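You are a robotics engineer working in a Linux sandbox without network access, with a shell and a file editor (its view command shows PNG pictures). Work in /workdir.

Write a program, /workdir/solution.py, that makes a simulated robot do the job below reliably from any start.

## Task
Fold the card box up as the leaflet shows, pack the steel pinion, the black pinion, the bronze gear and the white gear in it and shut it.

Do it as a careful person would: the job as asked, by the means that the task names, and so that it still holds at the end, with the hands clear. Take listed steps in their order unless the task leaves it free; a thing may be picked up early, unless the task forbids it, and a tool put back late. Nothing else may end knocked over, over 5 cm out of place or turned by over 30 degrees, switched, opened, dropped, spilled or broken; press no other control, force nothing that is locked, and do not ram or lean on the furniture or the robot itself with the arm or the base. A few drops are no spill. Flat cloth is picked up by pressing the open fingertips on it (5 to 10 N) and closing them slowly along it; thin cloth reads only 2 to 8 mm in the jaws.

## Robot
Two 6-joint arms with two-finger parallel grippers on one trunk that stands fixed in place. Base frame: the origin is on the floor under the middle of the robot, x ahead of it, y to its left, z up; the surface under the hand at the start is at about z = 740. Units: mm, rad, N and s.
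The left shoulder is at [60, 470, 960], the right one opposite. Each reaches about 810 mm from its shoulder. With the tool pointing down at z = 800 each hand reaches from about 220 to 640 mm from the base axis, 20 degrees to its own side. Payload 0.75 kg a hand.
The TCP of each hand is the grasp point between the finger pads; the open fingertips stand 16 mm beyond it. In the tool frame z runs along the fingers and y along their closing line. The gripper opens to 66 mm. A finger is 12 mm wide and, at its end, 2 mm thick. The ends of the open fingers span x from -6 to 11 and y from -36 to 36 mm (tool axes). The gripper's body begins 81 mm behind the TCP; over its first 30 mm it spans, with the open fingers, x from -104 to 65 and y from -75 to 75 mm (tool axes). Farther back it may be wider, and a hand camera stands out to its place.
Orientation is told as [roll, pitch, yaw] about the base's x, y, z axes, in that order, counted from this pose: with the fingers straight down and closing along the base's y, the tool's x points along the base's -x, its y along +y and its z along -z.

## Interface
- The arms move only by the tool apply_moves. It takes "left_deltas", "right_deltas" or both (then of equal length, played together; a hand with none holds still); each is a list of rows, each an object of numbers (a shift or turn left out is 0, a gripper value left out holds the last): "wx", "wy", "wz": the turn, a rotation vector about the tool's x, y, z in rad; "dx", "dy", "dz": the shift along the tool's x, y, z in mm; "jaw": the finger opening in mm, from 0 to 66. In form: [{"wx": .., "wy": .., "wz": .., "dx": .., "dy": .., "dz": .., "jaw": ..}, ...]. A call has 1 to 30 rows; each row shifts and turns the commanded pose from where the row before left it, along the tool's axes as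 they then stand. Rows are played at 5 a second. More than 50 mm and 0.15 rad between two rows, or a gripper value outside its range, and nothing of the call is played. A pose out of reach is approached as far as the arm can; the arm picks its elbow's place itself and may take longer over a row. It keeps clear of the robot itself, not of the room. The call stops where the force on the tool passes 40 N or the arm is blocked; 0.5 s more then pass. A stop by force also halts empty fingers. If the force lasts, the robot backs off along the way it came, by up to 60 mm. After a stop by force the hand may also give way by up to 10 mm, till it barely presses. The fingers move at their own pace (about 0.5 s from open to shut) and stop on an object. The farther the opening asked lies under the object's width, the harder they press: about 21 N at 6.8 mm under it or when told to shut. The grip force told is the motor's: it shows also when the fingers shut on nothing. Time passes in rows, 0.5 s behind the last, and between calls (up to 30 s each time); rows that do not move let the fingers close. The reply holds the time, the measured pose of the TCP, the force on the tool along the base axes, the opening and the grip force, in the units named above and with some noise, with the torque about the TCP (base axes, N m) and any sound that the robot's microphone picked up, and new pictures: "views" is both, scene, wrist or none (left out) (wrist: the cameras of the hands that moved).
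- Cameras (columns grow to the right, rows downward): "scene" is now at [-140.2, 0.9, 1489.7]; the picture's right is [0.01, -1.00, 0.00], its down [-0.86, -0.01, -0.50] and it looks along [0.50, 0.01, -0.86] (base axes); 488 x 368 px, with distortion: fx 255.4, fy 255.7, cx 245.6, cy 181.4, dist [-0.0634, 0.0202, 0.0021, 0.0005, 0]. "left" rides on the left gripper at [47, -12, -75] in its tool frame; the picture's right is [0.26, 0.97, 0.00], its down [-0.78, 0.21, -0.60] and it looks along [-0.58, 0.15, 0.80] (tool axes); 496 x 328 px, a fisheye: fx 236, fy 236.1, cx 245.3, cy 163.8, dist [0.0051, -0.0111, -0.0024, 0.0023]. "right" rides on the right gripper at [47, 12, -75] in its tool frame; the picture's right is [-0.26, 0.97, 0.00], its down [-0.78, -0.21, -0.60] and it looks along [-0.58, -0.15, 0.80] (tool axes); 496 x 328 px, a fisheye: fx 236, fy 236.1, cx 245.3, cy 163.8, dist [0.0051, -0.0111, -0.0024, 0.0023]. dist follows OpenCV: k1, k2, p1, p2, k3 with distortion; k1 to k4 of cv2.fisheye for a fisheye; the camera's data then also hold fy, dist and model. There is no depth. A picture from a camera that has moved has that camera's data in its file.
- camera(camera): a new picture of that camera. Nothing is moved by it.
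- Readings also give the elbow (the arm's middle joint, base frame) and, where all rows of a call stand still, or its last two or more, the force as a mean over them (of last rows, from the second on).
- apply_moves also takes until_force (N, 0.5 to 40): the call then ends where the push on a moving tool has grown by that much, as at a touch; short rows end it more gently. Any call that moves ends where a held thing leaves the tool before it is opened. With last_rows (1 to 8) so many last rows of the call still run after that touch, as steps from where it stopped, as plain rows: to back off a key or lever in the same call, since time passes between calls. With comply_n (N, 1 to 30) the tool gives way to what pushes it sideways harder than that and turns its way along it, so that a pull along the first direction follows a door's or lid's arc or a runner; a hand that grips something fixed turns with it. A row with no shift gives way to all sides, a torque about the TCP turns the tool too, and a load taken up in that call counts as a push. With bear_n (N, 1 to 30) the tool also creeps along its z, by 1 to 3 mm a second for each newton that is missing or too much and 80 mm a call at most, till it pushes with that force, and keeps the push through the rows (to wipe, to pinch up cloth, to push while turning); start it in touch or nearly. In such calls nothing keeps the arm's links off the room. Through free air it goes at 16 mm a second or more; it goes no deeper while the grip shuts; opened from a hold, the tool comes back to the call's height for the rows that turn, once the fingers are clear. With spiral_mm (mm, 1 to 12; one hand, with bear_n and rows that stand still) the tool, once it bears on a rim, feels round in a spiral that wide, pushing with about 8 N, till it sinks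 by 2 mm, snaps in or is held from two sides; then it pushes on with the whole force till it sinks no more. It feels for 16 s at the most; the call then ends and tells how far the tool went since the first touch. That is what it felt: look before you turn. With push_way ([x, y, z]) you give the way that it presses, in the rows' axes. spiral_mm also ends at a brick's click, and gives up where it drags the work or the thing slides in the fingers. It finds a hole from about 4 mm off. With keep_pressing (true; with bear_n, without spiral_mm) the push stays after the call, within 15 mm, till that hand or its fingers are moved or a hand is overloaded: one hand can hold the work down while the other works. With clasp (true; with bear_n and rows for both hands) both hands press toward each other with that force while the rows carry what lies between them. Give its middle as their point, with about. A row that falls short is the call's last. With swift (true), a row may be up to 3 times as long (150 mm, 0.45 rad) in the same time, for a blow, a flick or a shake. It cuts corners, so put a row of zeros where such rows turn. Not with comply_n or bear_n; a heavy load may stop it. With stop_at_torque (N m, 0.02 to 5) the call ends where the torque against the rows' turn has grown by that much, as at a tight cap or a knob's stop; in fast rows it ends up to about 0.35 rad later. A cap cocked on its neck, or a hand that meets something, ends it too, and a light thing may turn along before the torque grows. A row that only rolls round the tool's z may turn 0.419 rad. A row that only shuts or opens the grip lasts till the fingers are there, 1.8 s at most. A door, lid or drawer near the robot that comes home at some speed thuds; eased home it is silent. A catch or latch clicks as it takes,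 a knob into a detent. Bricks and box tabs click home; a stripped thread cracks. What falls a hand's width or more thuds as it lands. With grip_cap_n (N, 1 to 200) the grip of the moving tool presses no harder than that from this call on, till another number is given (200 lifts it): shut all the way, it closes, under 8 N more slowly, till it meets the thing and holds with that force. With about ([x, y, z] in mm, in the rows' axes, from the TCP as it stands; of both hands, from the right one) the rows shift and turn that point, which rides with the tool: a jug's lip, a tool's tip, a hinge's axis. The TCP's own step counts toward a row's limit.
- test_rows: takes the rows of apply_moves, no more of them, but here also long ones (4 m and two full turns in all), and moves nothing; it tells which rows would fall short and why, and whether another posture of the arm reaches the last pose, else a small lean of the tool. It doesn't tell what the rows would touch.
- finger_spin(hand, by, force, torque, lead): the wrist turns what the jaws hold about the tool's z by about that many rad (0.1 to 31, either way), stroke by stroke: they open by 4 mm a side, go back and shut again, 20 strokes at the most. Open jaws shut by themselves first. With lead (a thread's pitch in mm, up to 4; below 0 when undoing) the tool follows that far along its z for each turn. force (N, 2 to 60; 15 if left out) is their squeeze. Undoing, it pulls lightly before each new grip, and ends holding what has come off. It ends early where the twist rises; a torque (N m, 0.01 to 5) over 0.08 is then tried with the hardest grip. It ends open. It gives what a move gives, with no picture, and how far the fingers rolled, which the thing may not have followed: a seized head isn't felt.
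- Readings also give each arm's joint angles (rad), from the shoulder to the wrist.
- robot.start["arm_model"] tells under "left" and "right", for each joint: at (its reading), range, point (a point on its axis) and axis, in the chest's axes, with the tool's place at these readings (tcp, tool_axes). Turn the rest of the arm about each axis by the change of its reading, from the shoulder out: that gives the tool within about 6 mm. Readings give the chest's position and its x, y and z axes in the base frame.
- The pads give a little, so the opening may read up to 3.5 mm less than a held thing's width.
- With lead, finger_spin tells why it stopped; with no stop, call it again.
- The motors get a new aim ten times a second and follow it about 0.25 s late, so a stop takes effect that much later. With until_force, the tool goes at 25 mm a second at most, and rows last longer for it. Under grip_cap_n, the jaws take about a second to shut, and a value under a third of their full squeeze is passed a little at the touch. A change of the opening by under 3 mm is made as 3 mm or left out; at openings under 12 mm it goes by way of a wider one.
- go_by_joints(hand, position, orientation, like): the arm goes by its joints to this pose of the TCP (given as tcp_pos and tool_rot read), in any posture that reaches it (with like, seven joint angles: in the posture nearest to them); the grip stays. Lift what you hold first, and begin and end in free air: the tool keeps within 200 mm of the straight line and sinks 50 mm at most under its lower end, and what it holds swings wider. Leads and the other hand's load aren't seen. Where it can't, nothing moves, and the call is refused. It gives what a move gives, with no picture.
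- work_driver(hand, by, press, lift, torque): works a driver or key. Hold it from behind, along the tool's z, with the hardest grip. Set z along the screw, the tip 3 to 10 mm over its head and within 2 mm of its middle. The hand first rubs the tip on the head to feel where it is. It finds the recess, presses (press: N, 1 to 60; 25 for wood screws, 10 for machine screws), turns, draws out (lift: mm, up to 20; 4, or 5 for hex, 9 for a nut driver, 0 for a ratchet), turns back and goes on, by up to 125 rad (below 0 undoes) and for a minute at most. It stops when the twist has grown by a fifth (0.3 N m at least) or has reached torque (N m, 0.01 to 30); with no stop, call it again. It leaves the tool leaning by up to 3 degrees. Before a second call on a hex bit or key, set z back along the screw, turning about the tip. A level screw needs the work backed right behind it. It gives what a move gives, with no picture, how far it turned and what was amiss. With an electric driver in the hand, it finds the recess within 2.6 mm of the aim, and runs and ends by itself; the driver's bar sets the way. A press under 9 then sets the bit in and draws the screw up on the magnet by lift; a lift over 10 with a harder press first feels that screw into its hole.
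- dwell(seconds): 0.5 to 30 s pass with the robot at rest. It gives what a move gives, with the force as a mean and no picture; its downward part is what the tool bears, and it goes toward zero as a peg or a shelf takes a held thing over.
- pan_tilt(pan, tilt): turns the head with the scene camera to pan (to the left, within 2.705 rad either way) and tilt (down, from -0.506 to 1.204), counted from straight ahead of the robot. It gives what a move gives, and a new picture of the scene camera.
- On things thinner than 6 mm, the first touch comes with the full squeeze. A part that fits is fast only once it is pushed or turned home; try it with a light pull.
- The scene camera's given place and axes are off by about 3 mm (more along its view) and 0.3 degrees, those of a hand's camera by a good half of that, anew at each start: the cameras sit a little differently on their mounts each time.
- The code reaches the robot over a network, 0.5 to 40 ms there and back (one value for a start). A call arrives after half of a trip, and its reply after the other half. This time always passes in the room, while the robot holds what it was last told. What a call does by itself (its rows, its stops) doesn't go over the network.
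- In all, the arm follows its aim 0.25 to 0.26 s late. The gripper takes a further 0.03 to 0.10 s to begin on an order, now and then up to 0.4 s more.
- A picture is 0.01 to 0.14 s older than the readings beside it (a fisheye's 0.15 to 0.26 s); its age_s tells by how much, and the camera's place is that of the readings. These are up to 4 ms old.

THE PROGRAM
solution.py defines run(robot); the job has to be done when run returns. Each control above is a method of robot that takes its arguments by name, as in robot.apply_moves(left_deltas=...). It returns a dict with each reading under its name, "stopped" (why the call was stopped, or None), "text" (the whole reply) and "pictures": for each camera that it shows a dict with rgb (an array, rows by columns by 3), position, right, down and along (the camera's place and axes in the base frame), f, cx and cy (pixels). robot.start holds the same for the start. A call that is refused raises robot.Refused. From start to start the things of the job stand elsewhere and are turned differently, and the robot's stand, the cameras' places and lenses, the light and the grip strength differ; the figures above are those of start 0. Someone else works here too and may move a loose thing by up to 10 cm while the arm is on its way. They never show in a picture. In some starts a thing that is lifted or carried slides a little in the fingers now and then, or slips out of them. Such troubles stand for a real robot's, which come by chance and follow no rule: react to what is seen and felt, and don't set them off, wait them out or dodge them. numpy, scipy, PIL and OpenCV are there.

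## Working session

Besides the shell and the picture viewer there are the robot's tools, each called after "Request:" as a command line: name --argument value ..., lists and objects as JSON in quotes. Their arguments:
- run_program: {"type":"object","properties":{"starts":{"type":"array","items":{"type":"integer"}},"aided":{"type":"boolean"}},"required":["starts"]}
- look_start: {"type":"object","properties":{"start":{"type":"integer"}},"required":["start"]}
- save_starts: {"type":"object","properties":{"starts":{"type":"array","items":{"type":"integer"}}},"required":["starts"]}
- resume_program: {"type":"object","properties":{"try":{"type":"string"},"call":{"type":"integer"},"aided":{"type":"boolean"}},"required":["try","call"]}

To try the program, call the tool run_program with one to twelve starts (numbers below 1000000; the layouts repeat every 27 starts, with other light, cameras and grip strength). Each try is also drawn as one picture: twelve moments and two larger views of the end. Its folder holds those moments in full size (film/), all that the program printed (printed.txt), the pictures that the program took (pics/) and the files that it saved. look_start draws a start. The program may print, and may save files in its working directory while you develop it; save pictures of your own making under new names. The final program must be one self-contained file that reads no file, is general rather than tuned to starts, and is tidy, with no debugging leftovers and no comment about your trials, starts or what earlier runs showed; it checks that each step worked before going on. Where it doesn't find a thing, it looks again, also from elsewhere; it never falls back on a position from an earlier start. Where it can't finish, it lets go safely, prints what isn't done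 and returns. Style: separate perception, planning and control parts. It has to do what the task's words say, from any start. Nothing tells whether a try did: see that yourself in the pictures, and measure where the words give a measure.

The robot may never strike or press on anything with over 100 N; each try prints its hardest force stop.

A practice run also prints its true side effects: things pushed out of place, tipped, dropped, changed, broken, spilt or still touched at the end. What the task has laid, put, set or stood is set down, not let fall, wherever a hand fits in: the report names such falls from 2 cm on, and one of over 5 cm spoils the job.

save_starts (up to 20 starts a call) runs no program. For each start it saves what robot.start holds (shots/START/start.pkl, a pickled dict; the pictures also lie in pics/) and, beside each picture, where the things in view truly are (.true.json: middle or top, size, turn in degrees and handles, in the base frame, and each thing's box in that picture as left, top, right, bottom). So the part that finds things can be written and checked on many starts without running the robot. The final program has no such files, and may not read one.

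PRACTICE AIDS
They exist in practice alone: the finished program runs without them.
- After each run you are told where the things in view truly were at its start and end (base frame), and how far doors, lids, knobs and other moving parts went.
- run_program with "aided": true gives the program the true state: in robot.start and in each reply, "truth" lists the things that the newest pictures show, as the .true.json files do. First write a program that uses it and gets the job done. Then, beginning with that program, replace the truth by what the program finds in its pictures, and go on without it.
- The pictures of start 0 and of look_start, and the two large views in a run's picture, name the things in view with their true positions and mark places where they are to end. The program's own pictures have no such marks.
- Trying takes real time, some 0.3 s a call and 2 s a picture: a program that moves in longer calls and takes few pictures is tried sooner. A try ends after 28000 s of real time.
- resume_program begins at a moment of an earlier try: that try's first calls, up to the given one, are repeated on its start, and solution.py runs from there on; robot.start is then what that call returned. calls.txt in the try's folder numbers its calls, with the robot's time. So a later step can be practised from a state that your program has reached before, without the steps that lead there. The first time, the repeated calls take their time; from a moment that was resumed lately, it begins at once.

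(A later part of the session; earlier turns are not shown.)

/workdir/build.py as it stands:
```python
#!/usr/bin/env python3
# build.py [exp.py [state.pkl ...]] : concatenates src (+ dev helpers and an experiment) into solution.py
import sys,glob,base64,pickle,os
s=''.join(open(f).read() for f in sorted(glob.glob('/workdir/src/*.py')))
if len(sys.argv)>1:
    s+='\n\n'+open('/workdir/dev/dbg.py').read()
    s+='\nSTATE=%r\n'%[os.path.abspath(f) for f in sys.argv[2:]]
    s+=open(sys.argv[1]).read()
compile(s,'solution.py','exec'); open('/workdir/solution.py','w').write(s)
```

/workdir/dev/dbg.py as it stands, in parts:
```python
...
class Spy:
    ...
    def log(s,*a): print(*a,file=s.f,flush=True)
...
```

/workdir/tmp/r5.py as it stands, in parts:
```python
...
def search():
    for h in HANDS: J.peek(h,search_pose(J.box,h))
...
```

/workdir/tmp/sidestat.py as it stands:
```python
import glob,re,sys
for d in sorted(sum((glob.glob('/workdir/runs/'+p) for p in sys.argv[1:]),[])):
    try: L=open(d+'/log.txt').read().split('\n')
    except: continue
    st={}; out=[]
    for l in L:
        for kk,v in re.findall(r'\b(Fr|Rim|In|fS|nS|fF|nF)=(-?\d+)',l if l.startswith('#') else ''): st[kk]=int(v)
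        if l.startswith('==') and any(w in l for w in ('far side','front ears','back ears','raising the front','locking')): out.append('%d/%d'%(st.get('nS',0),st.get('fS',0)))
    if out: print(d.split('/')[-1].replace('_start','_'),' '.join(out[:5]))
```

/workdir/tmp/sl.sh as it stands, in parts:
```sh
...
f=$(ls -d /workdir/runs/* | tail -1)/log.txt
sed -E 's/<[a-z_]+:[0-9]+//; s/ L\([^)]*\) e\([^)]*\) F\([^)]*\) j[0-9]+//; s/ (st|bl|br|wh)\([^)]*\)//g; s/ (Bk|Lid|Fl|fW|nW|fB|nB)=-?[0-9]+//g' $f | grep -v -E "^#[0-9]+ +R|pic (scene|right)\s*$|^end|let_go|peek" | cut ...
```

Request:
run_program --starts '[1046,1054,1033,1010,22,229,1048,1050,1052,1056]' --aided true

```text
start 1046: the program ran to its end; ended at 756 s after 405 calls; force stops 0; side effects: none; picture: runs/095_start1046/film.png
truly, at the start (base frame, mm): card box middle [339.0, -81.0, 741.0], turned 1.0 degrees; steel pinion middle [497.0, 199.0, 749.0], turned 14.0 degrees; card box inside top [339.0, -79.0, 743.0], turned 1.0 degrees; black pinion middle [498.0, 93.0, 749.0], turned -64.0 degrees; bronze gear middle [505.0, -22.0, 749.0], turned -8.0 degrees; white gear middle [534.0, -116.0, 749.0], turned -58.0 degrees; card box lid middle [336.0, 131.0, 741.0], turned to 0.0 degrees (shut 90.0, open 0.0); card box lid flap middle [334.0, 229.0, 741.0], turned to 0.0 degrees (shut 90.0, open 0.0); card box right lid wing middle [433.0, 136.0, 741.0], turned to 0.0 degrees (shut 90.0, open 0.0); card box left lid wing middle [238.0, 132.0, 741.0], turned to 0.0 degrees (shut 90.0, open 0.0); card box back wall middle [337.0, 28.0, 741.0], turned to -0.0 degrees (shut 90.0, open 0.0); card box front wall middle [341.0, -189.0, 741.0], turned to -0.0 degrees (shut 90.0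, open 0.0); card box right back ear middle [445.0, 29.0, 741.0], turned to 0.0 degrees (shut 90.0, open 0.0); card box left side middle [231.0, -82.0, 741.0], turned to -0.0 degrees (shut 90.0, open 0.0); card box wall top middle [341.0, -219.0, 741.0], turned to -0.0 degrees (shut 90.0, open 0.0); card box right side middle [447.0, -79.0, 741.0], turned to -0.0 degrees (shut 90.0, open 0.0)
truly, at the end (base frame, mm): card box middle [376.0, 32.0, 741.0], turned 0.0 degrees; steel pinion middle [557.0, 463.0, 749.0], turned 14.0 degrees; card box inside top [376.0, 33.0, 743.0], turned 0.0 degrees; black pinion middle [535.0, 384.0, 749.0], turned -64.0 degrees; bronze gear middle [545.0, -378.0, 749.0], turned -6.0 degrees; white gear middle [562.0, -462.0, 749.0], turned -49.0 degrees; card box lid flap middle [378.0, 341.0, 742.0], turned to 0.2 degrees (shut 90.0, open 0.0); card box left lid wing middle [280.0, 247.0, 742.0], turned to 0.2 degrees (shut 90.0, open 0.0); card box lid middle [378.0, 243.0, 742.0], turned to -0.1 degrees (shut 90.0, open 0.0); card box right lid wing middle [475.0, 246.0, 742.0], turned to 0.2 degrees (shut 90.0, open 0.0); card box back wall middle [377.0, 140.0, 742.0], turned to 0.1 degrees (shut 90.0, open 0.0); card box left back ear middle [325.0, 112.0, 768.0], turned to 86.8 degrees (shut 90.0, open 0.0)
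truly, parts that move: card box lid turns from 90 (shut) to 0 (open) degrees: 0 at the start, -0.2 to 0.1 on the way, -0.1 at the end; card box lid flap turns from 90 (shut) to 0 (open) degrees: 0 at the start, 0 to 0.2 on the way, 0.2 at the end; card box right lid wing turns from 90 (shut) to 0 (open) degrees: 0 at the start, 0 to 0.2 on the way, 0.2 at the end; card box left lid wing turns from 90 (shut) to 0 (open) degrees: 0 at the start, 0 to 0.3 on the way, 0.2 at the end; card box back wall turns from 90 (shut) to 0 (open) degrees: -0 at the start, -1 to 0.3 on the way, 0.1 at the end; card box front wall turns from 90 (shut) to 0 (open) degrees: -0 at the start, -0.1 to 90.5 on the way, 89.5 at the end; card box right back ear turns from 90 (shut) to 0 (open) degrees: 0 at the start, -47 to 147.1 on the way, 86.6 at the end; card box left side turns from 90 (shut) to 0 (open) degrees: -0 at the start, -0 to 155.8 on the way, 90.3 at the end
setting the gears aside: no gear is in the fingers
stopped at raising the back wall
calls 405 pics 58 t 756 real 665 {'the gears aside': 5}

start 1054: the program ran to its end; ended at 753 s after 400 calls; force stops 0; side effects: none; picture: runs/095_start1054/film.png
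truly, at the start (base frame, mm): card box middle [321.0, 70.0, 741.0], turned 18.0 degrees; steel pinion middle [481.0, 185.0, 749.0], turned -8.0 degrees; card box inside top [321.0, 72.0, 743.0], turned 18.0 degrees; black pinion middle [557.0, 154.0, 749.0], turned 122.0 degrees; bronze gear middle [533.0, 44.0, 749.0], turned -7.0 degrees; white gear middle [500.0, -116.0, 749.0], turned 119.0 degrees; card box inner wall middle [372.0, -90.0, 741.0], turned to -0.0 degrees (shut 90.0, open 0.0); card box wall top middle [363.0, -62.0, 741.0], turned to -0.0 degrees (shut 90.0, open 0.0); card box front wall middle [354.0, -33.0, 741.0], turned to -0.0 degrees (shut 90.0, open 0.0); card box left front ear middle [251.0, -65.0, 741.0], turned to -0.0 degrees (shut 90.0, open 0.0); card box right back ear middle [392.0, 205.0, 741.0], turned to 0.0 degrees (shut 90.0, open 0.0); card box back wall middle [288.0, 173.0, 741.0], turned to -0.0 degrees (shut 90.0, open 0.0); card box right front ear middle [457.0, 0.0, 741.0], turned to -0.0 degrees (shut 90.0, open 0.0); card box right side middle [424.0, 103.0, 741.0], turned to -0.0 degrees (shut 90.0, open 0.0); card box right lid wing middle [349.0, 304.0, 741.0], turned to 0.0 degrees (shut 90.0, open 0.0); card box left side middle [218.0, 37.0, 741.0], turned to -0.0 degrees (shut 90.0, open 0.0)
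truly, at the end (base frame, mm): card box middle [373.0, 29.0, 741.0], turned 1.0 degrees; steel pinion middle [556.0, 457.0, 749.0], turned -8.0 degrees; card box inside top [373.0, 31.0, 743.0], turned 1.0 degrees; black pinion middle [533.0, 381.0, 749.0], turned 122.0 degrees; bronze gear middle [480.0, 440.0, 749.0], turned -7.0 degrees; white gear middle [555.0, -463.0, 749.0], turned 118.0 degrees; card box lid flap middle [367.0, 339.0, 742.0], turned to 0.1 degrees (shut 90.0, open 0.0); card box left lid wing middle [271.0, 242.0, 742.0], turned to 0.3 degrees (shut 90.0, open 0.0); card box lid middle [369.0, 240.0, 742.0], turned to -0.2 degrees (shut 90.0, open 0.0); card box right lid wing middle [466.0, 245.0, 742.0], turned to 0.2 degrees (shut 90.0, open 0.0); card box back wall middle [371.0, 137.0, 742.0], turned to 0.2 degrees (shut 90.0, open 0.0); card box left back ear middle [319.0, 108.0, 768.0], turned to 86.2 degrees (shut 90.0, open 0.0)
truly, parts that move: card box inner wall turns from 90 (shut) to 0 (open) degrees: -0 at the start, -0 to 98.5 on the way, 87.7 at the end; card box wall top turns from 90 (shut) to 0 (open) degrees: -0 at the start, -0.3 to 98.1 on the way, 91.5 at the end; card box front wall turns from 90 (shut) to 0 (open) degrees: -0 at the start, -0.1 to 90.5 on the way, 89.5 at the end; card box left front ear turns from 90 (shut) to 0 (open) degrees: -0 at the start, -61.1 to 146.8 on the way, 89.6 at the end; card box right back ear turns from 90 (shut) to 0 (open) degrees: 0 at the start, -46.3 to 146 on the way, 85.3 at the end; card box back wall turns from 90 (shut) to 0 (open) degrees: -0 at the start, -1.8 to 0.3 on the way, 0.2 at the end; card box right front ear turns from 90 (shut) to 0 (open) degrees: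 -0 at the start, -46.4 to 146.5 on the way, 89.6 at the end; card box right side turns from 90 (shut) to 0 (open) degrees: -0 at the start, -0 to 150.8 on the way, 90.2 at the end
stopped at raising the back wall
calls 400 pics 58 t 753 real 640 {'the gears aside': 4}

start 1033: the program ran to its end; ended at 798 s after 424 calls; force stops 0; side effects: none; picture: runs/095_start1033/film.png
truly, at the start (base frame, mm): card box middle [332.0, -46.0, 741.0], turned 11.0 degrees; steel pinion middle [472.0, 158.0, 749.0], turned 116.0 degrees; card box inside top [332.0, -44.0, 743.0], turned 11.0 degrees; black pinion middle [499.0, 48.0, 749.0], turned -167.0 degrees; bronze gear middle [491.0, -34.0, 749.0], turned -73.0 degrees; white gear middle [495.0, -233.0, 749.0], turned -177.0 degrees; card box front wall middle [354.0, -152.0, 741.0], turned to 0.0 degrees (shut 90.0, open 0.0); card box wall top middle [360.0, -181.0, 741.0], turned to 0.0 degrees (shut 90.0, open 0.0); card box inner wall middle [366.0, -210.0, 741.0], turned to 0.0 degrees (shut 90.0, open 0.0); card box left front ear middle [248.0, -172.0, 741.0], turned to -0.0 degrees (shut 90.0, open 0.0); card box back wall middle [311.0, 61.0, 741.0], turned to -0.0 degrees (shut 90.0, open 0.0); card box lid middle [291.0, 161.0, 741.0], turned to 0.0 degrees (shut 90.0, open 0.0); card box right back ear middle [417.0, 81.0, 742.0], turned to 0.0 degrees (shut 90.0, open 0.0); card box right lid wing middle [385.0, 184.0, 741.0], turned to 0.0 degrees (shut 90.0, open 0.0); card box left side middle [226.0, -67.0, 742.0], turned to -0.0 degrees (shut 90.0, open 0.0); card box right front ear middle [460.0, -130.0, 741.0], turned to 0.0 degrees (shut 90.0, open 0.0)
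truly, at the end (base frame, mm): card box middle [379.0, 28.0, 741.0], turned 1.0 degrees; steel pinion middle [560.0, 462.0, 749.0], turned 117.0 degrees; card box inside top [379.0, 29.0, 743.0], turned 1.0 degrees; black pinion middle [485.0, 448.0, 749.0], turned -178.0 degrees; bronze gear middle [475.0, -440.0, 749.0], turned -73.0 degrees; white gear middle [560.0, -461.0, 749.0], turned -177.0 degrees; card box lid flap middle [375.0, 337.0, 742.0], turned to 0.2 degrees (shut 90.0, open 0.0); card box left lid wing middle [279.0, 241.0, 742.0], turned to 0.1 degrees (shut 90.0, open 0.0); card box lid middle [376.0, 239.0, 741.0], turned to -0.0 degrees (shut 90.0, open 0.0); card box right lid wing middle [474.0, 243.0, 742.0], turned to 0.2 degrees (shut 90.0, open 0.0); card box back wall middle [378.0, 136.0, 741.0], turned to 0.0 degrees (shut 90.0, open 0.0); card box left back ear middle [326.0, 107.0, 768.0], turned to 87.0 degrees (shut 90.0, open 0.0)
truly, parts that move: card box front wall turns from 90 (shut) to 0 (open) degrees: 0 at the start, -0.2 to 90.5 on the way, 89.5 at the end; card box wall top turns from 90 (shut) to 0 (open) degrees: 0 at the start, -0.2 to 97.6 on the way, 92.2 at the end; card box inner wall turns from 90 (shut) to 0 (open) degrees: 0 at the start, 0 to 98.3 on the way, 87.1 at the end; card box left front ear turns from 90 (shut) to 0 (open) degrees: -0 at the start, -62.4 to 147.2 on the way, 89.6 at the end; card box back wall turns from 90 (shut) to 0 (open) degrees: -0 at the start, -0.1 to 0.2 on the way, 0 at the end; card box lid turns from 90 (shut) to 0 (open) degrees: 0 at the start, -0.2 to 0.1 on the way, -0 at the end; card box right back ear turns from 90 (shut) to 0 (open) degrees: 0 at the start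, -49.6 to 145.6 on the way, 85.8 at the end; card box right lid wing turns from 90 (shut) to 0 (open) degrees: 0 at the start, 0 to 0.2 on the way, 0.2 at the end
stopped at raising the back wall
calls 424 pics 60 t 798 real 675 {'the gears aside': 4}

start 1010: the program ran to its end; ended at 775 s after 418 calls; force stops 0; side effects: none; picture: runs/095_start1010/film.png
truly, at the start (base frame, mm): card box middle [342.0, -103.0, 741.0], turned 9.0 degrees; steel pinion middle [508.0, 215.0, 749.0], turned -77.0 degrees; card box inside top [342.0, -101.0, 743.0], turned 9.0 degrees; black pinion middle [473.0, 148.0, 749.0], turned -107.0 degrees; bronze gear middle [500.0, -1.0, 749.0], turned -25.0 degrees; white gear middle [521.0, -77.0, 749.0], turned 4.0 degrees; card box lid middle [308.0, 105.0, 741.0], turned to 0.0 degrees (shut 90.0, open 0.0); card box right lid wing middle [403.0, 125.0, 741.0], turned to 0.0 degrees (shut 90.0, open 0.0); card box front wall middle [360.0, -210.0, 741.0], turned to -0.0 degrees (shut 90.0, open 0.0); card box left side middle [235.0, -121.0, 741.0], turned to -0.0 degrees (shut 90.0, open 0.0); card box lid flap middle [291.0, 202.0, 741.0], turned to 0.0 degrees (shut 90.0, open 0.0); card box wall top middle [365.0, -239.0, 741.0], turned to -0.0 degrees (shut 90.0, open 0.0); card box left front ear middle [253.0, -227.0, 741.0], turned to -0.0 degrees (shut 90.0, open 0.0); card box back wall middle [324.0, 4.0, 741.0], turned to -0.0 degrees (shut 90.0, open 0.0); card box right side middle [449.0, -85.0, 741.0], turned to -0.0 degrees (shut 90.0, open 0.0); card box left lid wing middle [211.0, 93.0, 741.0], turned to 0.0 degrees (shut 90.0, open 0.0)
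truly, at the end (base frame, mm): card box middle [375.0, 30.0, 741.0], turned 2.0 degrees; steel pinion middle [556.0, 463.0, 749.0], turned -76.0 degrees; card box inside top [375.0, 32.0, 743.0], turned 2.0 degrees; black pinion middle [539.0, 390.0, 749.0], turned -107.0 degrees; bronze gear middle [566.0, -372.0, 749.0], turned -25.0 degrees; white gear middle [555.0, -458.0, 749.0], turned 2.0 degrees; card box lid flap middle [364.0, 340.0, 742.0], turned to 0.2 degrees (shut 90.0, open 0.0); card box left lid wing middle [270.0, 241.0, 742.0], turned to 0.2 degrees (shut 90.0, open 0.0); card box lid middle [368.0, 242.0, 741.0], turned to -0.0 degrees (shut 90.0, open 0.0); card box right lid wing middle [465.0, 248.0, 742.0], turned to 0.2 degrees (shut 90.0, open 0.0); card box back wall middle [372.0, 139.0, 741.0], turned to 0.0 degrees (shut 90.0, open 0.0); card box left back ear middle [320.0, 109.0, 768.0], turned to 86.5 degrees (shut 90.0, open 0.0)
truly, parts that move: card box lid turns from 90 (shut) to 0 (open) degrees: 0 at the start, -0.2 to 0.1 on the way, -0 at the end; card box right lid wing turns from 90 (shut) to 0 (open) degrees: 0 at the start, 0 to 0.2 on the way, 0.2 at the end; card box front wall turns from 90 (shut) to 0 (open) degrees: -0 at the start, -0.1 to 90.5 on the way, 89.5 at the end; card box left side turns from 90 (shut) to 0 (open) degrees: -0 at the start, -0 to 157.3 on the way, 90 at the end; card box lid flap turns from 90 (shut) to 0 (open) degrees: 0 at the start, 0 to 0.2 on the way, 0.2 at the end; card box wall top turns from 90 (shut) to 0 (open) degrees: -0 at the start, -0.5 to 97.5 on the way, 91.8 at the end; card box left front ear turns from 90 (shut) to 0 (open) degrees: -0 at the start, -66.1 to 146.4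 on the way, 89.6 at the end; card box back wall turns from 90 (shut) to 0 (open) degrees: -0 at the start, -0.5 to 0.3 on the way, 0 at the end
stopped at raising the back wall
calls 418 pics 58 t 774 real 664 {'the gears aside': 4}

start 22: the program ran to its end; ended at 777 s after 414 calls; force stops 0; side effects: none; picture: runs/095_start22/film.png
truly, at the start (base frame, mm): card box middle [321.0, -93.0, 741.0], turned -1.0 degrees; steel pinion middle [515.0, 148.0, 749.0], turned -117.0 degrees; card box inside top [321.0, -91.0, 743.0], turned -1.0 degrees; black pinion middle [507.0, 51.0, 749.0], turned 58.0 degrees; bronze gear middle [513.0, -46.0, 749.0], turned -88.0 degrees; white gear middle [531.0, -189.0, 749.0], turned 155.0 degrees; card box lid middle [323.0, 119.0, 741.0], turned to 0.0 degrees (shut 90.0, open 0.0); card box right lid wing middle [420.0, 121.0, 741.0], turned to 0.0 degrees (shut 90.0, open 0.0); card box right front ear middle [428.0, -201.0, 741.0], turned to -0.0 degrees (shut 90.0, open 0.0); card box lid flap middle [324.0, 217.0, 741.0], turned to 0.0 degrees (shut 90.0, open 0.0); card box back wall middle [322.0, 16.0, 741.0], turned to -0.0 degrees (shut 90.0, open 0.0); card box left lid wing middle [226.0, 123.0, 741.0], turned to 0.0 degrees (shut 90.0, open 0.0); card box inner wall middle [320.0, -260.0, 741.0], turned to -0.0 degrees (shut 90.0, open 0.0); card box right back ear middle [430.0, 14.0, 741.0], turned to 0.0 degrees (shut 90.0, open 0.0); card box wall top middle [320.0, -231.0, 741.0], turned to -0.0 degrees (shut 90.0, open 0.0); card box left back ear middle [214.0, 16.0, 741.0], turned to 0.0 degrees (shut 90.0, open 0.0)
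truly, at the end (base frame, mm): card box middle [370.0, 34.0, 741.0], turned 3.0 degrees; steel pinion middle [557.0, 456.0, 749.0], turned -116.0 degrees; card box inside top [369.0, 36.0, 743.0], turned 3.0 degrees; black pinion middle [478.0, 437.0, 749.0], turned 62.0 degrees; bronze gear middle [573.0, -378.0, 749.0], turned -93.0 degrees; white gear middle [552.0, -461.0, 749.0], turned 156.0 degrees; card box lid flap middle [356.0, 343.0, 742.0], turned to 0.2 degrees (shut 90.0, open 0.0); card box left lid wing middle [263.0, 244.0, 742.0], turned to 0.1 degrees (shut 90.0, open 0.0); card box lid middle [360.0, 245.0, 742.0], turned to -0.1 degrees (shut 90.0, open 0.0); card box right lid wing middle [458.0, 253.0, 742.0], turned to 0.2 degrees (shut 90.0, open 0.0); card box back wall middle [365.0, 142.0, 742.0], turned to 0.1 degrees (shut 90.0, open 0.0); card box left back ear middle [314.0, 111.0, 768.0], turned to 87.1 degrees (shut 90.0, open 0.0)
truly, parts that move: card box lid turns from 90 (shut) to 0 (open) degrees: 0 at the start, -0.2 to 0.1 on the way, -0.1 at the end; card box right lid wing turns from 90 (shut) to 0 (open) degrees: 0 at the start, 0 to 0.3 on the way, 0.2 at the end; card box right front ear turns from 90 (shut) to 0 (open) degrees: -0 at the start, -56.2 to 146.6 on the way, 89.6 at the end; card box lid flap turns from 90 (shut) to 0 (open) degrees: 0 at the start, 0 to 0.3 on the way, 0.2 at the end; card box back wall turns from 90 (shut) to 0 (open) degrees: -0 at the start, -1.1 to 0.2 on the way, 0.1 at the end; card box left lid wing turns from 90 (shut) to 0 (open) degrees: 0 at the start, 0 to 0.2 on the way, 0.1 at the end; card box inner wall turns from 90 (shut) to 0 (open) degrees: -0 at the start, -0 to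 98.3 on the way, 86.5 at the end; card box right back ear turns from 90 (shut) to 0 (open) degrees: 0 at the start, -56.2 to 146.4 on the way, 86.3 at the end
setting the gears aside: stopped in row 5 (right hand): the held thing left the tool; the commanded pose is now the measured one
stopped at raising the back wall
calls 414 pics 60 t 776 real 689 {'the gears aside': 5}

start 229: the program ran to its end; ended at 804 s after 436 calls; force stops 0; side effects: none; picture: runs/095_start229/film.png
truly, at the start (base frame, mm): card box middle [368.0, -177.0, 741.0], turned 14.0 degrees; steel pinion middle [568.0, 171.0, 749.0], turned -148.0 degrees; card box inside top [368.0, -175.0, 743.0], turned 14.0 degrees; black pinion middle [603.0, 52.0, 749.0], turned -98.0 degrees; bronze gear middle [583.0, -49.0, 749.0], turned -64.0 degrees; white gear middle [568.0, -163.0, 749.0], turned -59.0 degrees; card box lid flap middle [295.0, 124.0, 741.0], turned to 0.0 degrees (shut 90.0, open 0.0); card box lid middle [318.0, 29.0, 741.0], turned to 0.0 degrees (shut 90.0, open 0.0); card box right lid wing middle [412.0, 55.0, 741.0], turned to 0.0 degrees (shut 90.0, open 0.0); card box front wall middle [394.0, -282.0, 741.0], turned to -0.0 degrees (shut 90.0, open 0.0); card box left front ear middle [288.0, -307.0, 741.0], turned to -0.0 degrees (shut 90.0, open 0.0); card box left side middle [263.0, -202.0, 741.0], turned to -0.0 degrees (shut 90.0, open 0.0); card box wall top middle [401.0, -311.0, 741.0], turned to -0.0 degrees (shut 90.0, open 0.0); card box left lid wing middle [223.0, 9.0, 741.0], turned to 0.0 degrees (shut 90.0, open 0.0); card box inner wall middle [407.0, -340.0, 741.0], turned to -0.0 degrees (shut 90.0, open 0.0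); card box back wall middle [343.0, -72.0, 741.0], turned to -0.0 degrees (shut 90.0, open 0.0)
truly, at the end (base frame, mm): card box middle [369.0, 35.0, 741.0], turned 2.0 degrees; steel pinion middle [554.0, 460.0, 749.0], turned -148.0 degrees; card box inside top [369.0, 36.0, 743.0], turned 2.0 degrees; black pinion middle [579.0, 382.0, 749.0], turned -98.0 degrees; bronze gear middle [476.0, -438.0, 749.0], turned -65.0 degrees; white gear middle [560.0, -462.0, 749.0], turned -58.0 degrees; card box lid flap middle [356.0, 344.0, 742.0], turned to 0.2 degrees (shut 90.0, open 0.0); card box left lid wing middle [262.0, 245.0, 742.0], turned to 0.1 degrees (shut 90.0, open 0.0); card box lid middle [360.0, 246.0, 742.0], turned to -0.0 degrees (shut 90.0, open 0.0); card box right lid wing middle [457.0, 253.0, 742.0], turned to 0.2 degrees (shut 90.0, open 0.0); card box back wall middle [364.0, 143.0, 742.0], turned to 0.0 degrees (shut 90.0, open 0.0); card box left back ear middle [314.0, 113.0, 768.0], turned to 86.0 degrees (shut 90.0, open 0.0); card box right back ear middle [418.0, 118.0, 768.0], turned to 84.1 degrees (shut 90.0, open 0.0)
truly, parts that move: card box lid flap turns from 90 (shut) to 0 (open) degrees: 0 at the start, 0 to 0.3 on the way, 0.2 at the end; card box lid turns from 90 (shut) to 0 (open) degrees: 0 at the start, -0.2 to 0.1 on the way, -0 at the end; card box right lid wing turns from 90 (shut) to 0 (open) degrees: 0 at the start, 0 to 0.3 on the way, 0.2 at the end; card box front wall turns from 90 (shut) to 0 (open) degrees: -0 at the start, -0.1 to 90.5 on the way, 89.5 at the end; card box left front ear turns from 90 (shut) to 0 (open) degrees: -0 at the start, -63.1 to 146 on the way, 89.6 at the end; card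 box left side turns from 90 (shut) to 0 (open) degrees: -0 at the start, -0 to 156.4 on the way, 90.3 at the end; card box wall top turns from 90 (shut) to 0 (open) degrees: -0 at the start, -0.4 to 98.1 on the way, 91.8 at the end; card box left lid wing turns from 90 (shut) to 0 (open) degrees: 0 at the start, 0 to 0.2 on the way, 0.1 at the end
stopped at raising the back wall
calls 436 pics 60 t 804 real 711 {'the gears aside': 4}

start 1048: the program ran to its end; ended at 781 s after 422 calls; force stops 0; side effects: none; picture: runs/095_start1048/film.png
truly, at the start (base frame, mm): card box middle [321.0, -93.0, 741.0], turned -1.0 degrees; steel pinion middle [515.0, 148.0, 749.0], turned -117.0 degrees; card box inside top [321.0, -91.0, 743.0], turned -1.0 degrees; black pinion middle [507.0, 50.0, 749.0], turned 58.0 degrees; bronze gear middle [513.0, -46.0, 749.0], turned -88.0 degrees; white gear middle [531.0, -189.0, 749.0], turned 155.0 degrees; card box lid middle [323.0, 119.0, 741.0], turned to 0.0 degrees (shut 90.0, open 0.0); card box lid flap middle [324.0, 217.0, 741.0], turned to 0.0 degrees (shut 90.0, open 0.0); card box right lid wing middle [421.0, 121.0, 741.0], turned to 0.0 degrees (shut 90.0, open 0.0); card box left lid wing middle [226.0, 123.0, 741.0], turned to 0.0 degrees (shut 90.0, open 0.0); card box back wall middle [322.0, 16.0, 741.0], turned to -0.0 degrees (shut 90.0, open 0.0); card box front wall middle [320.0, -201.0, 741.0], turned to -0.0 degrees (shut 90.0, open 0.0); card box right back ear middle [430.0, 14.0, 741.0], turned to 0.0 degrees (shut 90.0, open 0.0); card box wall top middle [320.0, -231.0, 741.0], turned to -0.0 degrees (shut 90.0, open 0.0); card box left back ear middle [214.0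, 16.0, 741.0], turned to 0.0 degrees (shut 90.0, open 0.0); card box inner wall middle [320.0, -260.0, 741.0], turned to -0.0 degrees (shut 90.0, open 0.0)
truly, at the end (base frame, mm): card box middle [376.0, 27.0, 741.0], turned 1.0 degrees; steel pinion middle [556.0, 457.0, 749.0], turned -117.0 degrees; card box inside top [376.0, 29.0, 743.0], turned 1.0 degrees; black pinion middle [484.0, 434.0, 749.0], turned 59.0 degrees; bronze gear middle [573.0, -380.0, 749.0], turned -89.0 degrees; white gear middle [551.0, -463.0, 749.0], turned 156.0 degrees; card box lid flap middle [369.0, 336.0, 742.0], turned to 0.1 degrees (shut 90.0, open 0.0); card box left lid wing middle [274.0, 239.0, 742.0], turned to 0.2 degrees (shut 90.0, open 0.0); card box lid middle [371.0, 238.0, 742.0], turned to -0.0 degrees (shut 90.0, open 0.0); card box right lid wing middle [469.0, 244.0, 742.0], turned to 0.2 degrees (shut 90.0, open 0.0); card box back wall middle [374.0, 135.0, 742.0], turned to 0.0 degrees (shut 90.0, open 0.0); card box left back ear middle [322.0, 106.0, 768.0], turned to 86.2 degrees (shut 90.0, open 0.0)
truly, parts that move: card box lid turns from 90 (shut) to 0 (open) degrees: 0 at the start, -0.3 to 0.1 on the way, -0 at the end; card box lid flap turns from 90 (shut) to 0 (open) degrees: 0 at the start, 0 to 0.1 on the way, 0.1 at the end; card box right lid wing turns from 90 (shut) to 0 (open) degrees: 0 at the start, 0 to 0.2 on the way, 0.2 at the end; card box left lid wing turns from 90 (shut) to 0 (open) degrees: 0 at the start, 0 to 0.2 on the way, 0.2 at the end; card box back wall turns from 90 (shut) to 0 (open) degrees: -0 at the start, -1 to 0.2 on the way, 0 at the end; card box front wall turns from 90 (shut) to 0 (open) degrees: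 -0 at the start, -0.2 to 90.6 on the way, 89.5 at the end; card box right back ear turns from 90 (shut) to 0 (open) degrees: 0 at the start, -63.3 to 145.3 on the way, 85.4 at the end; card box wall top turns from 90 (shut) to 0 (open) degrees: -0 at the start, -0.3 to 98.1 on the way, 92.1 at the end
stopped at raising the back wall
calls 422 pics 60 t 781 real 683 {'the gears aside': 4}

start 1050: the program ran to its end; ended at 766 s after 400 calls; force stops 0; side effects: none; picture: runs/095_start1050/film.png
truly, at the start (base frame, mm): card box middle [358.0, -7.0, 741.0], turned 32.0 degrees; steel pinion middle [533.0, 53.0, 749.0], turned -85.0 degrees; card box inside top [357.0, -6.0, 743.0], turned 32.0 degrees; black pinion middle [582.0, -14.0, 749.0], turned -164.0 degrees; bronze gear middle [559.0, -129.0, 749.0], turned 18.0 degrees; white gear middle [465.0, -240.0, 749.0], turned -149.0 degrees; card box inner wall middle [446.0, -150.0, 741.0], turned to -0.0 degrees (shut 90.0, open 0.0); card box wall top middle [430.0, -125.0, 741.0], turned to -0.0 degrees (shut 90.0, open 0.0); card box back wall middle [301.0, 85.0, 741.0], turned to -0.0 degrees (shut 90.0, open 0.0); card box right back ear middle [393.0, 141.0, 741.0], turned to 0.0 degrees (shut 90.0, open 0.0); card box front wall middle [415.0, -100.0, 741.0], turned to -0.0 degrees (shut 90.0, open 0.0); card box left front ear middle [322.0, -156.0, 741.0], turned to -0.0 degrees (shut 90.0, open 0.0); card box lid middle [247.0, 172.0, 741.0], turned to -0.0 degrees (shut 90.0, open 0.0); card box right lid wing middle [328.0, 226.0, 741.0], turned to 0.0 degrees (shut 90.0, open 0.0); card box right side middle [450.0, 49.0, 741.0], turned to -0.0 degrees (shut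 90.0, open 0.0); card box left back ear middle [210.0, 27.0, 741.0], turned to 0.0 degrees (shut 90.0, open 0.0)
truly, at the end (base frame, mm): card box middle [376.0, 26.0, 741.0], turned 0.0 degrees; steel pinion middle [562.0, 459.0, 749.0], turned -85.0 degrees; card box inside top [376.0, 27.0, 743.0], turned 0.0 degrees; black pinion middle [574.0, -374.0, 749.0], turned -153.0 degrees; bronze gear middle [478.0, -480.0, 749.0], turned 19.0 degrees; white gear middle [560.0, -461.0, 749.0], turned -149.0 degrees; card box lid flap middle [379.0, 335.0, 742.0], turned to 0.4 degrees (shut 90.0, open 0.0); card box left lid wing middle [281.0, 241.0, 742.0], turned to 0.2 degrees (shut 90.0, open 0.0); card box lid middle [378.0, 237.0, 742.0], turned to -0.0 degrees (shut 90.0, open 0.0); card box right lid wing middle [476.0, 240.0, 742.0], turned to 0.2 degrees (shut 90.0, open 0.0); card box back wall middle [377.0, 134.0, 742.0], turned to 0.0 degrees (shut 90.0, open 0.0); card box left back ear middle [325.0, 107.0, 768.0], turned to 85.3 degrees (shut 90.0, open 0.0)
truly, parts that move: card box inner wall turns from 90 (shut) to 0 (open) degrees: -0 at the start, -0 to 98.7 on the way, 86.7 at the end; card box wall top turns from 90 (shut) to 0 (open) degrees: -0 at the start, -0.2 to 98 on the way, 92.5 at the end; card box back wall turns from 90 (shut) to 0 (open) degrees: -0 at the start, -1.9 to 0.3 on the way, 0 at the end; card box right back ear turns from 90 (shut) to 0 (open) degrees: 0 at the start, -69.8 to 146.2 on the way, 86.1 at the end; card box front wall turns from 90 (shut) to 0 (open) degrees: -0 at the start, -0.1 to 90.6 on the way, 89.5 at the end; card box left front ear turns from 90 (shut) to 0 (open) degrees: -0 at the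 start, -62.3 to 147.5 on the way, 89.6 at the end; card box lid turns from 90 (shut) to 0 (open) degrees: -0 at the start, -0.5 to -0 on the way, -0 at the end; card box right lid wing turns from 90 (shut) to 0 (open) degrees: 0 at the start, 0 to 0.3 on the way, 0.2 at the end
stopped at raising the back wall
calls 400 pics 58 t 766 real 666 {'the gears aside': 4}

start 1052: the program ran to its end; ended at 753 s after 399 calls; force stops 0; side effects: none; picture: runs/095_start1052/film.png
truly, at the start (base frame, mm): card box middle [275.0, -37.0, 741.0], turned -11.0 degrees; steel pinion middle [520.0, -26.0, 749.0], turned 145.0 degrees; card box inside top [276.0, -35.0, 743.0], turned -11.0 degrees; black pinion middle [537.0, 107.0, 749.0], turned -23.0 degrees; bronze gear middle [515.0, -134.0, 749.0], turned -31.0 degrees; white gear middle [426.0, -266.0, 749.0], turned 163.0 degrees; card box right front ear middle [362.0, -163.0, 741.0], turned to -0.0 degrees (shut 90.0, open 0.0); card box inner wall middle [245.0, -202.0, 741.0], turned to -0.0 degrees (shut 90.0, open 0.0); card box wall top middle [250.0, -173.0, 741.0], turned to -0.0 degrees (shut 90.0, open 0.0); card box front wall middle [255.0, -144.0, 741.0], turned to -0.0 degrees (shut 90.0, open 0.0); card box right side middle [382.0, -57.0, 741.0], turned to -0.0 degrees (shut 90.0, open 0.0); card box back wall middle [295.0, 69.0, 741.0], turned to -0.0 degrees (shut 90.0, open 0.0); card box lid middle [314.0, 171.0, 741.0], turned to 0.0 degrees (shut 90.0, open 0.0); card box right back ear middle [401.0, 49.0, 741.0], turned to 0.0 degrees (shut 90.0, open 0.0); card box right lid wing middle [410.0, 156.0, 741.0], turned to 0.0 degrees (shut 90.0, open 0.0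); card box left lid wing middle [219.0, 192.0, 741.0], turned to 0.0 degrees (shut 90.0, open 0.0)
truly, at the end (base frame, mm): card box middle [373.0, 34.0, 741.0], turned 0.0 degrees; steel pinion middle [499.0, -393.0, 749.0], turned 145.0 degrees; card box inside top [373.0, 36.0, 743.0], turned 0.0 degrees; black pinion middle [553.0, 460.0, 749.0], turned -22.0 degrees; bronze gear middle [473.0, -476.0, 749.0], turned -31.0 degrees; white gear middle [556.0, -457.0, 749.0], turned 163.0 degrees; card box lid flap middle [372.0, 343.0, 742.0], turned to 0.2 degrees (shut 90.0, open 0.0); card box left lid wing middle [275.0, 248.0, 742.0], turned to 0.2 degrees (shut 90.0, open 0.0); card box lid middle [372.0, 245.0, 742.0], turned to -0.1 degrees (shut 90.0, open 0.0); card box right lid wing middle [470.0, 249.0, 742.0], turned to 0.3 degrees (shut 90.0, open 0.0); card box back wall middle [373.0, 142.0, 742.0], turned to 0.1 degrees (shut 90.0, open 0.0); card box left back ear middle [321.0, 113.0, 768.0], turned to 87.3 degrees (shut 90.0, open 0.0)
truly, parts that move: card box right front ear turns from 90 (shut) to 0 (open) degrees: -0 at the start, -63.1 to 147 on the way, 89.6 at the end; card box inner wall turns from 90 (shut) to 0 (open) degrees: -0 at the start, -0 to 98.9 on the way, 86.8 at the end; card box wall top turns from 90 (shut) to 0 (open) degrees: -0 at the start, -0.1 to 95.4 on the way, 92.5 at the end; card box front wall turns from 90 (shut) to 0 (open) degrees: -0 at the start, -0.1 to 90.9 on the way, 89.5 at the end; card box right side turns from 90 (shut) to 0 (open) degrees: -0 at the start, -0 to 156 on the way, 89.9 at the end; card box back wall turns from 90 (shut) to 0 (open) degrees: -0 at the start, -1.3 to 0.3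 on the way, 0.1 at the end; card box lid turns from 90 (shut) to 0 (open) degrees: 0 at the start, -0.2 to 0.1 on the way, -0.1 at the end; card box right back ear turns from 90 (shut) to 0 (open) degrees: 0 at the start, -63.1 to 146.5 on the way, 86.4 at the end
stopped at raising the back wall
calls 399 pics 58 t 753 real 650 {'the gears aside': 4}

start 1056: the program ran to its end; ended at 732 s after 388 calls; force stops 0; side effects: none; picture: runs/095_start1056/film.png
truly, at the start (base frame, mm): card box middle [270.0, 21.0, 741.0], turned -7.0 degrees; steel pinion middle [547.0, 135.0, 749.0], turned -158.0 degrees; card box inside top [271.0, 22.0, 743.0], turned -7.0 degrees; black pinion middle [518.0, 214.0, 749.0], turned -46.0 degrees; bronze gear middle [522.0, 19.0, 749.0], turned -79.0 degrees; white gear middle [442.0, -157.0, 749.0], turned 41.0 degrees; card box right lid wing middle [393.0, 222.0, 741.0], turned to 0.0 degrees (shut 90.0, open 0.0); card box lid middle [296.0, 230.0, 741.0], turned to 0.0 degrees (shut 90.0, open 0.0); card box right back ear middle [391.0, 114.0, 741.0], turned to 0.0 degrees (shut 90.0, open 0.0); card box right front ear middle [365.0, -99.0, 741.0], turned to -0.0 degrees (shut 90.0, open 0.0); card box back wall middle [284.0, 128.0, 741.0], turned to -0.0 degrees (shut 90.0, open 0.0); card box front wall middle [257.0, -87.0, 741.0], turned to -0.0 degrees (shut 90.0, open 0.0); card box right side middle [378.0, 8.0, 741.0], turned to -0.0 degrees (shut 90.0, open 0.0); card box wall top middle [254.0, -116.0, 741.0], turned to -0.0 degrees (shut 90.0, open 0.0); card box lid flap middle [308.0, 328.0, 741.0], turned to 0.0 degrees (shut 90.0, open 0.0); card box inner wall middle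 [250.0, -146.0, 741.0], turned to -0.0 degrees (shut 90.0, open 0.0)
truly, at the end (base frame, mm): card box middle [371.0, 32.0, 741.0], turned 0.0 degrees; steel pinion middle [575.0, 380.0, 749.0], turned -158.0 degrees; card box inside top [371.0, 34.0, 743.0], turned 0.0 degrees; black pinion middle [559.0, 458.0, 749.0], turned -45.0 degrees; bronze gear middle [481.0, 469.0, 749.0], turned -79.0 degrees; white gear middle [554.0, -458.0, 749.0], turned 41.0 degrees; card box lid flap middle [371.0, 342.0, 742.0], turned to 0.2 degrees (shut 90.0, open 0.0); card box left lid wing middle [274.0, 247.0, 742.0], turned to 0.2 degrees (shut 90.0, open 0.0); card box lid middle [371.0, 243.0, 742.0], turned to -0.1 degrees (shut 90.0, open 0.0); card box right lid wing middle [469.0, 247.0, 742.0], turned to 0.2 degrees (shut 90.0, open 0.0); card box back wall middle [371.0, 140.0, 742.0], turned to 0.0 degrees (shut 90.0, open 0.0); card box left back ear middle [319.0, 112.0, 768.0], turned to 86.0 degrees (shut 90.0, open 0.0)
truly, parts that move: card box right lid wing turns from 90 (shut) to 0 (open) degrees: 0 at the start, 0 to 0.3 on the way, 0.2 at the end; card box lid turns from 90 (shut) to 0 (open) degrees: 0 at the start, -0.2 to 0.1 on the way, -0.1 at the end; card box right back ear turns from 90 (shut) to 0 (open) degrees: 0 at the start, -67.4 to 145.6 on the way, 85.7 at the end; card box right front ear turns from 90 (shut) to 0 (open) degrees: -0 at the start, -67.4 to 146.7 on the way, 89.6 at the end; card box back wall turns from 90 (shut) to 0 (open) degrees: -0 at the start, -0.4 to 0.2 on the way, 0 at the end; card box front wall turns from 90 (shut) to 0 (open) degrees: -0 at the start, -0.1 to 90.5 on the way, 89.5 at the end;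 card box right side turns from 90 (shut) to 0 (open) degrees: -0 at the start, -0 to 157.7 on the way, 90 at the end; card box wall top turns from 90 (shut) to 0 (open) degrees: -0 at the start, -0.1 to 98 on the way, 92.1 at the end
stopped at raising the back wall
calls 388 pics 56 t 732 real 628 {'the gears aside': 4}
```

```bash
cd /workdir && ./build.py; cat > tmp/lk.py <<'E'
import glob,re,sys
for d in sorted(glob.glob('/workdir/runs/'+sys.argv[1])):
    st={}; out=[]; on=False
    for l in open(d+'/log.txt'):
        for kk,v in re.findall(r'\b(Fr|Rim|In|fS|nS|fF|nF)=(-?\d+)',l if l.startswith('#') else ''): st[kk]=int(v)
        if l.startswith('=='):
            on='locking' in l
            if on: out.append('| S%d/%d'%(st['nS'],st['fS'])); k=0
        if on and l.startswith('#'):
            w=l.split()[1].split(':')[0]
            if w in('roll_front','draw_in'):
                k+=1
                if k in(2,3,4):
                    m=re.search(r'L\(\S+\) e\S+ F\((\S+)\)',l); r=re.search(r'R\(\S+\) e\S+ F\((\S+)\)',l)
                    out.append('%d/%d/%d L%s R%s'%(st['Fr'],st['Rim'],st['In'],m[1],r[1]))
            if 'click' in l: out.append('click*%d@%s'%(l.count('click'),w))
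    print(d.split('_')[-1],' '.join(out))
E
python3 tmp/lk.py '095_*'
```

```text
start1010 | S87/84 90/98/47 L7,-1,24 R-8,-9,7 90/98/50 L6,1,27 R-11,-11,6 90/81/98 L4,-4,25 R-12,-16,2 click*2@draw_in
start1033 | S86/87 90/98/42 L4,3,26 R-6,-6,8 90/98/46 L7,-1,25 R-9,-9,5 90/81/98 L3,-2,28 R-11,-13,3 click*2@draw_in
start1046 | S86/85 90/98/42 L-1,9,26 R-7,-7,8 90/98/44 L2,6,28 R-8,-9,6 90/81/98 L0,-2,28 R-10,-14,3 click*2@draw_in
start1048 | S84/88 90/98/46 L3,3,26 R-5,-5,7 90/98/46 L5,3,28 R-9,-9,6 90/81/98 L-2,0,29 R-10,-13,3 click*2@draw_in
start1050 | S83/90 90/98/42 L6,0,26 R-6,-5,6 90/98/46 L6,2,30 R-8,-8,5 90/80/99 L2,-2,30 R-10,-13,3 click*2@draw_in
start1052 | S85/83 88/93/52 L7,0,28 R-7,-8,6 88/95/50 L5,6,30 R-9,-11,5 88/80/99 L3,-1,27 R-10,-14,3 click*2@draw_in
start1054 | S85/86 90/98/41 L9,-2,26 R-6,-4,7 90/98/44 L4,4,26 R-8,-10,6 90/81/98 L-3,1,26 R-11,-13,2 click*2@draw_in
start1056 | S86/88 90/98/42 L7,-2,27 R-6,-7,8 90/98/44 L7,1,27 R-9,-10,5 90/81/98 L-1,-1,25 R-11,-14,3 click*2@draw_in
start22 | S86/84 89/97/38 L5,0,24 R-5,-4,7 89/97/42 L10,-1,26 R-9,-10,6 89/81/98 L1,-2,28 R-10,-13,3 click*2@draw_in
start229 | S86/86 90/98/45 L6,-4,22 R-7,-6,8 90/98/48 L9,-3,25 R-8,-9,6 90/80/99 L-2,-2,27 R-11,-13,3 click*2@draw_in
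```

```bash
cd /workdir && python3 tmp/sidestat.py '095_*' '082_*'; diff bak/src_083/e_job.py <(cat bak/src_083/e_job.py) ; ls bak; awk '/^==.*back ears/{on=1} /^==.*locking/{on=0} on' runs/095_start1050/log.txt | grep -E "nS=|fS=|==" | sed -E 's/<[a-z_]+:[0-9]+//; s/ (st|bl|br|wh)\([^)]*\)//g' | cut -c1-200
```

```text
082_1001 92/0 92/94 90/90 90/90 85/90
082_1006 92/0 92/89 90/89 90/87 88/85
082_1007 94/0 94/94 91/89 91/89 88/87
082_1010 93/0 93/91 91/89 85/87 85/87
082_1016 92/0 92/93 90/90 90/90 86/90
082_1017 92/0 92/93 91/90 91/90 88/88
082_1019 93/0 93/93 91/89 91/88 87/88
082_1033 94/0 94/93 90/89 85/88 85/88
095_1010 93/0 93/89 91/89 87/90 87/84
095_1033 93/0 93/89 91/89 91/87 86/87
095_1046 93/0 93/89 90/89 90/89 86/85
095_1048 93/0 93/92 93/90 87/88 84/88
095_1050 93/0 93/93 89/90 85/90 83/90
095_1052 93/0 93/92 90/90 90/89 85/83
095_1054 92/0 92/88 92/88 88/88 85/86
095_1056 91/0 91/93 90/90 90/88 86/88
095_22 93/0 93/90 91/90 90/87 86/84
095_229 93/0 93/87 90/86 86/86 86/86
solution_071.py
solution_075.py
solution_077.py
solution_083.py
solution_095.py
src_057
src_062
src_063
src_065
src_066
src_067
src_068
src_070
src_071
src_072
src_075
src_075b
src_077
src_082
src_083
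src_095
== 283 t531 folding the back ears in
   LOOK (376,38,0.0) err(-0.1,0.3,0.4) fS=90 fB=-39 fF=84 nS=90 nB=-35 nF=87 
#298 hold:1292  R(-2,-39,9) e(-4,-2,2) F(-2,-2,10) j0 box(376,34,0,0) nS=92 nF=83 
#305 twist:1583  L(-55,41,28) e(-5,-4,-3) F(-4,8,-0) j3 box(374,31,-1,0) Fr=1 Bk=0 nS=82 nB=140 nF=76 
#309 twist:1586  L(-48,48,28) e(-4,-3,-4) F(5,-14,-4) j2 nS=85 nB=129 
   LOOK (373,35,-1.0) err(-0.2,1.1,0.3) fS=89 fB=88 fF=84 nS=86 nB=87 nF=87[+10] 
== 337 t642 raising the front wall
#368 raise_front:1627  R(1,-40,93) e(0,-5,-1) F(-9,-15,2) j41 Fr=91 Rim=14 In=31 nS=83 fF=91 nF=91 
   LOOK (374,31,-0.6) err(0.2,0.9,0.7) Fr=48 Rim=10[+8?] In=9[-7] fS=89 fB=88 fF=84 nS=86[+3?] nB=87 nF=87 
```

```bash
cd /workdir && cmp solution.py bak/solution_095.py && echo same
```

```text
same
```

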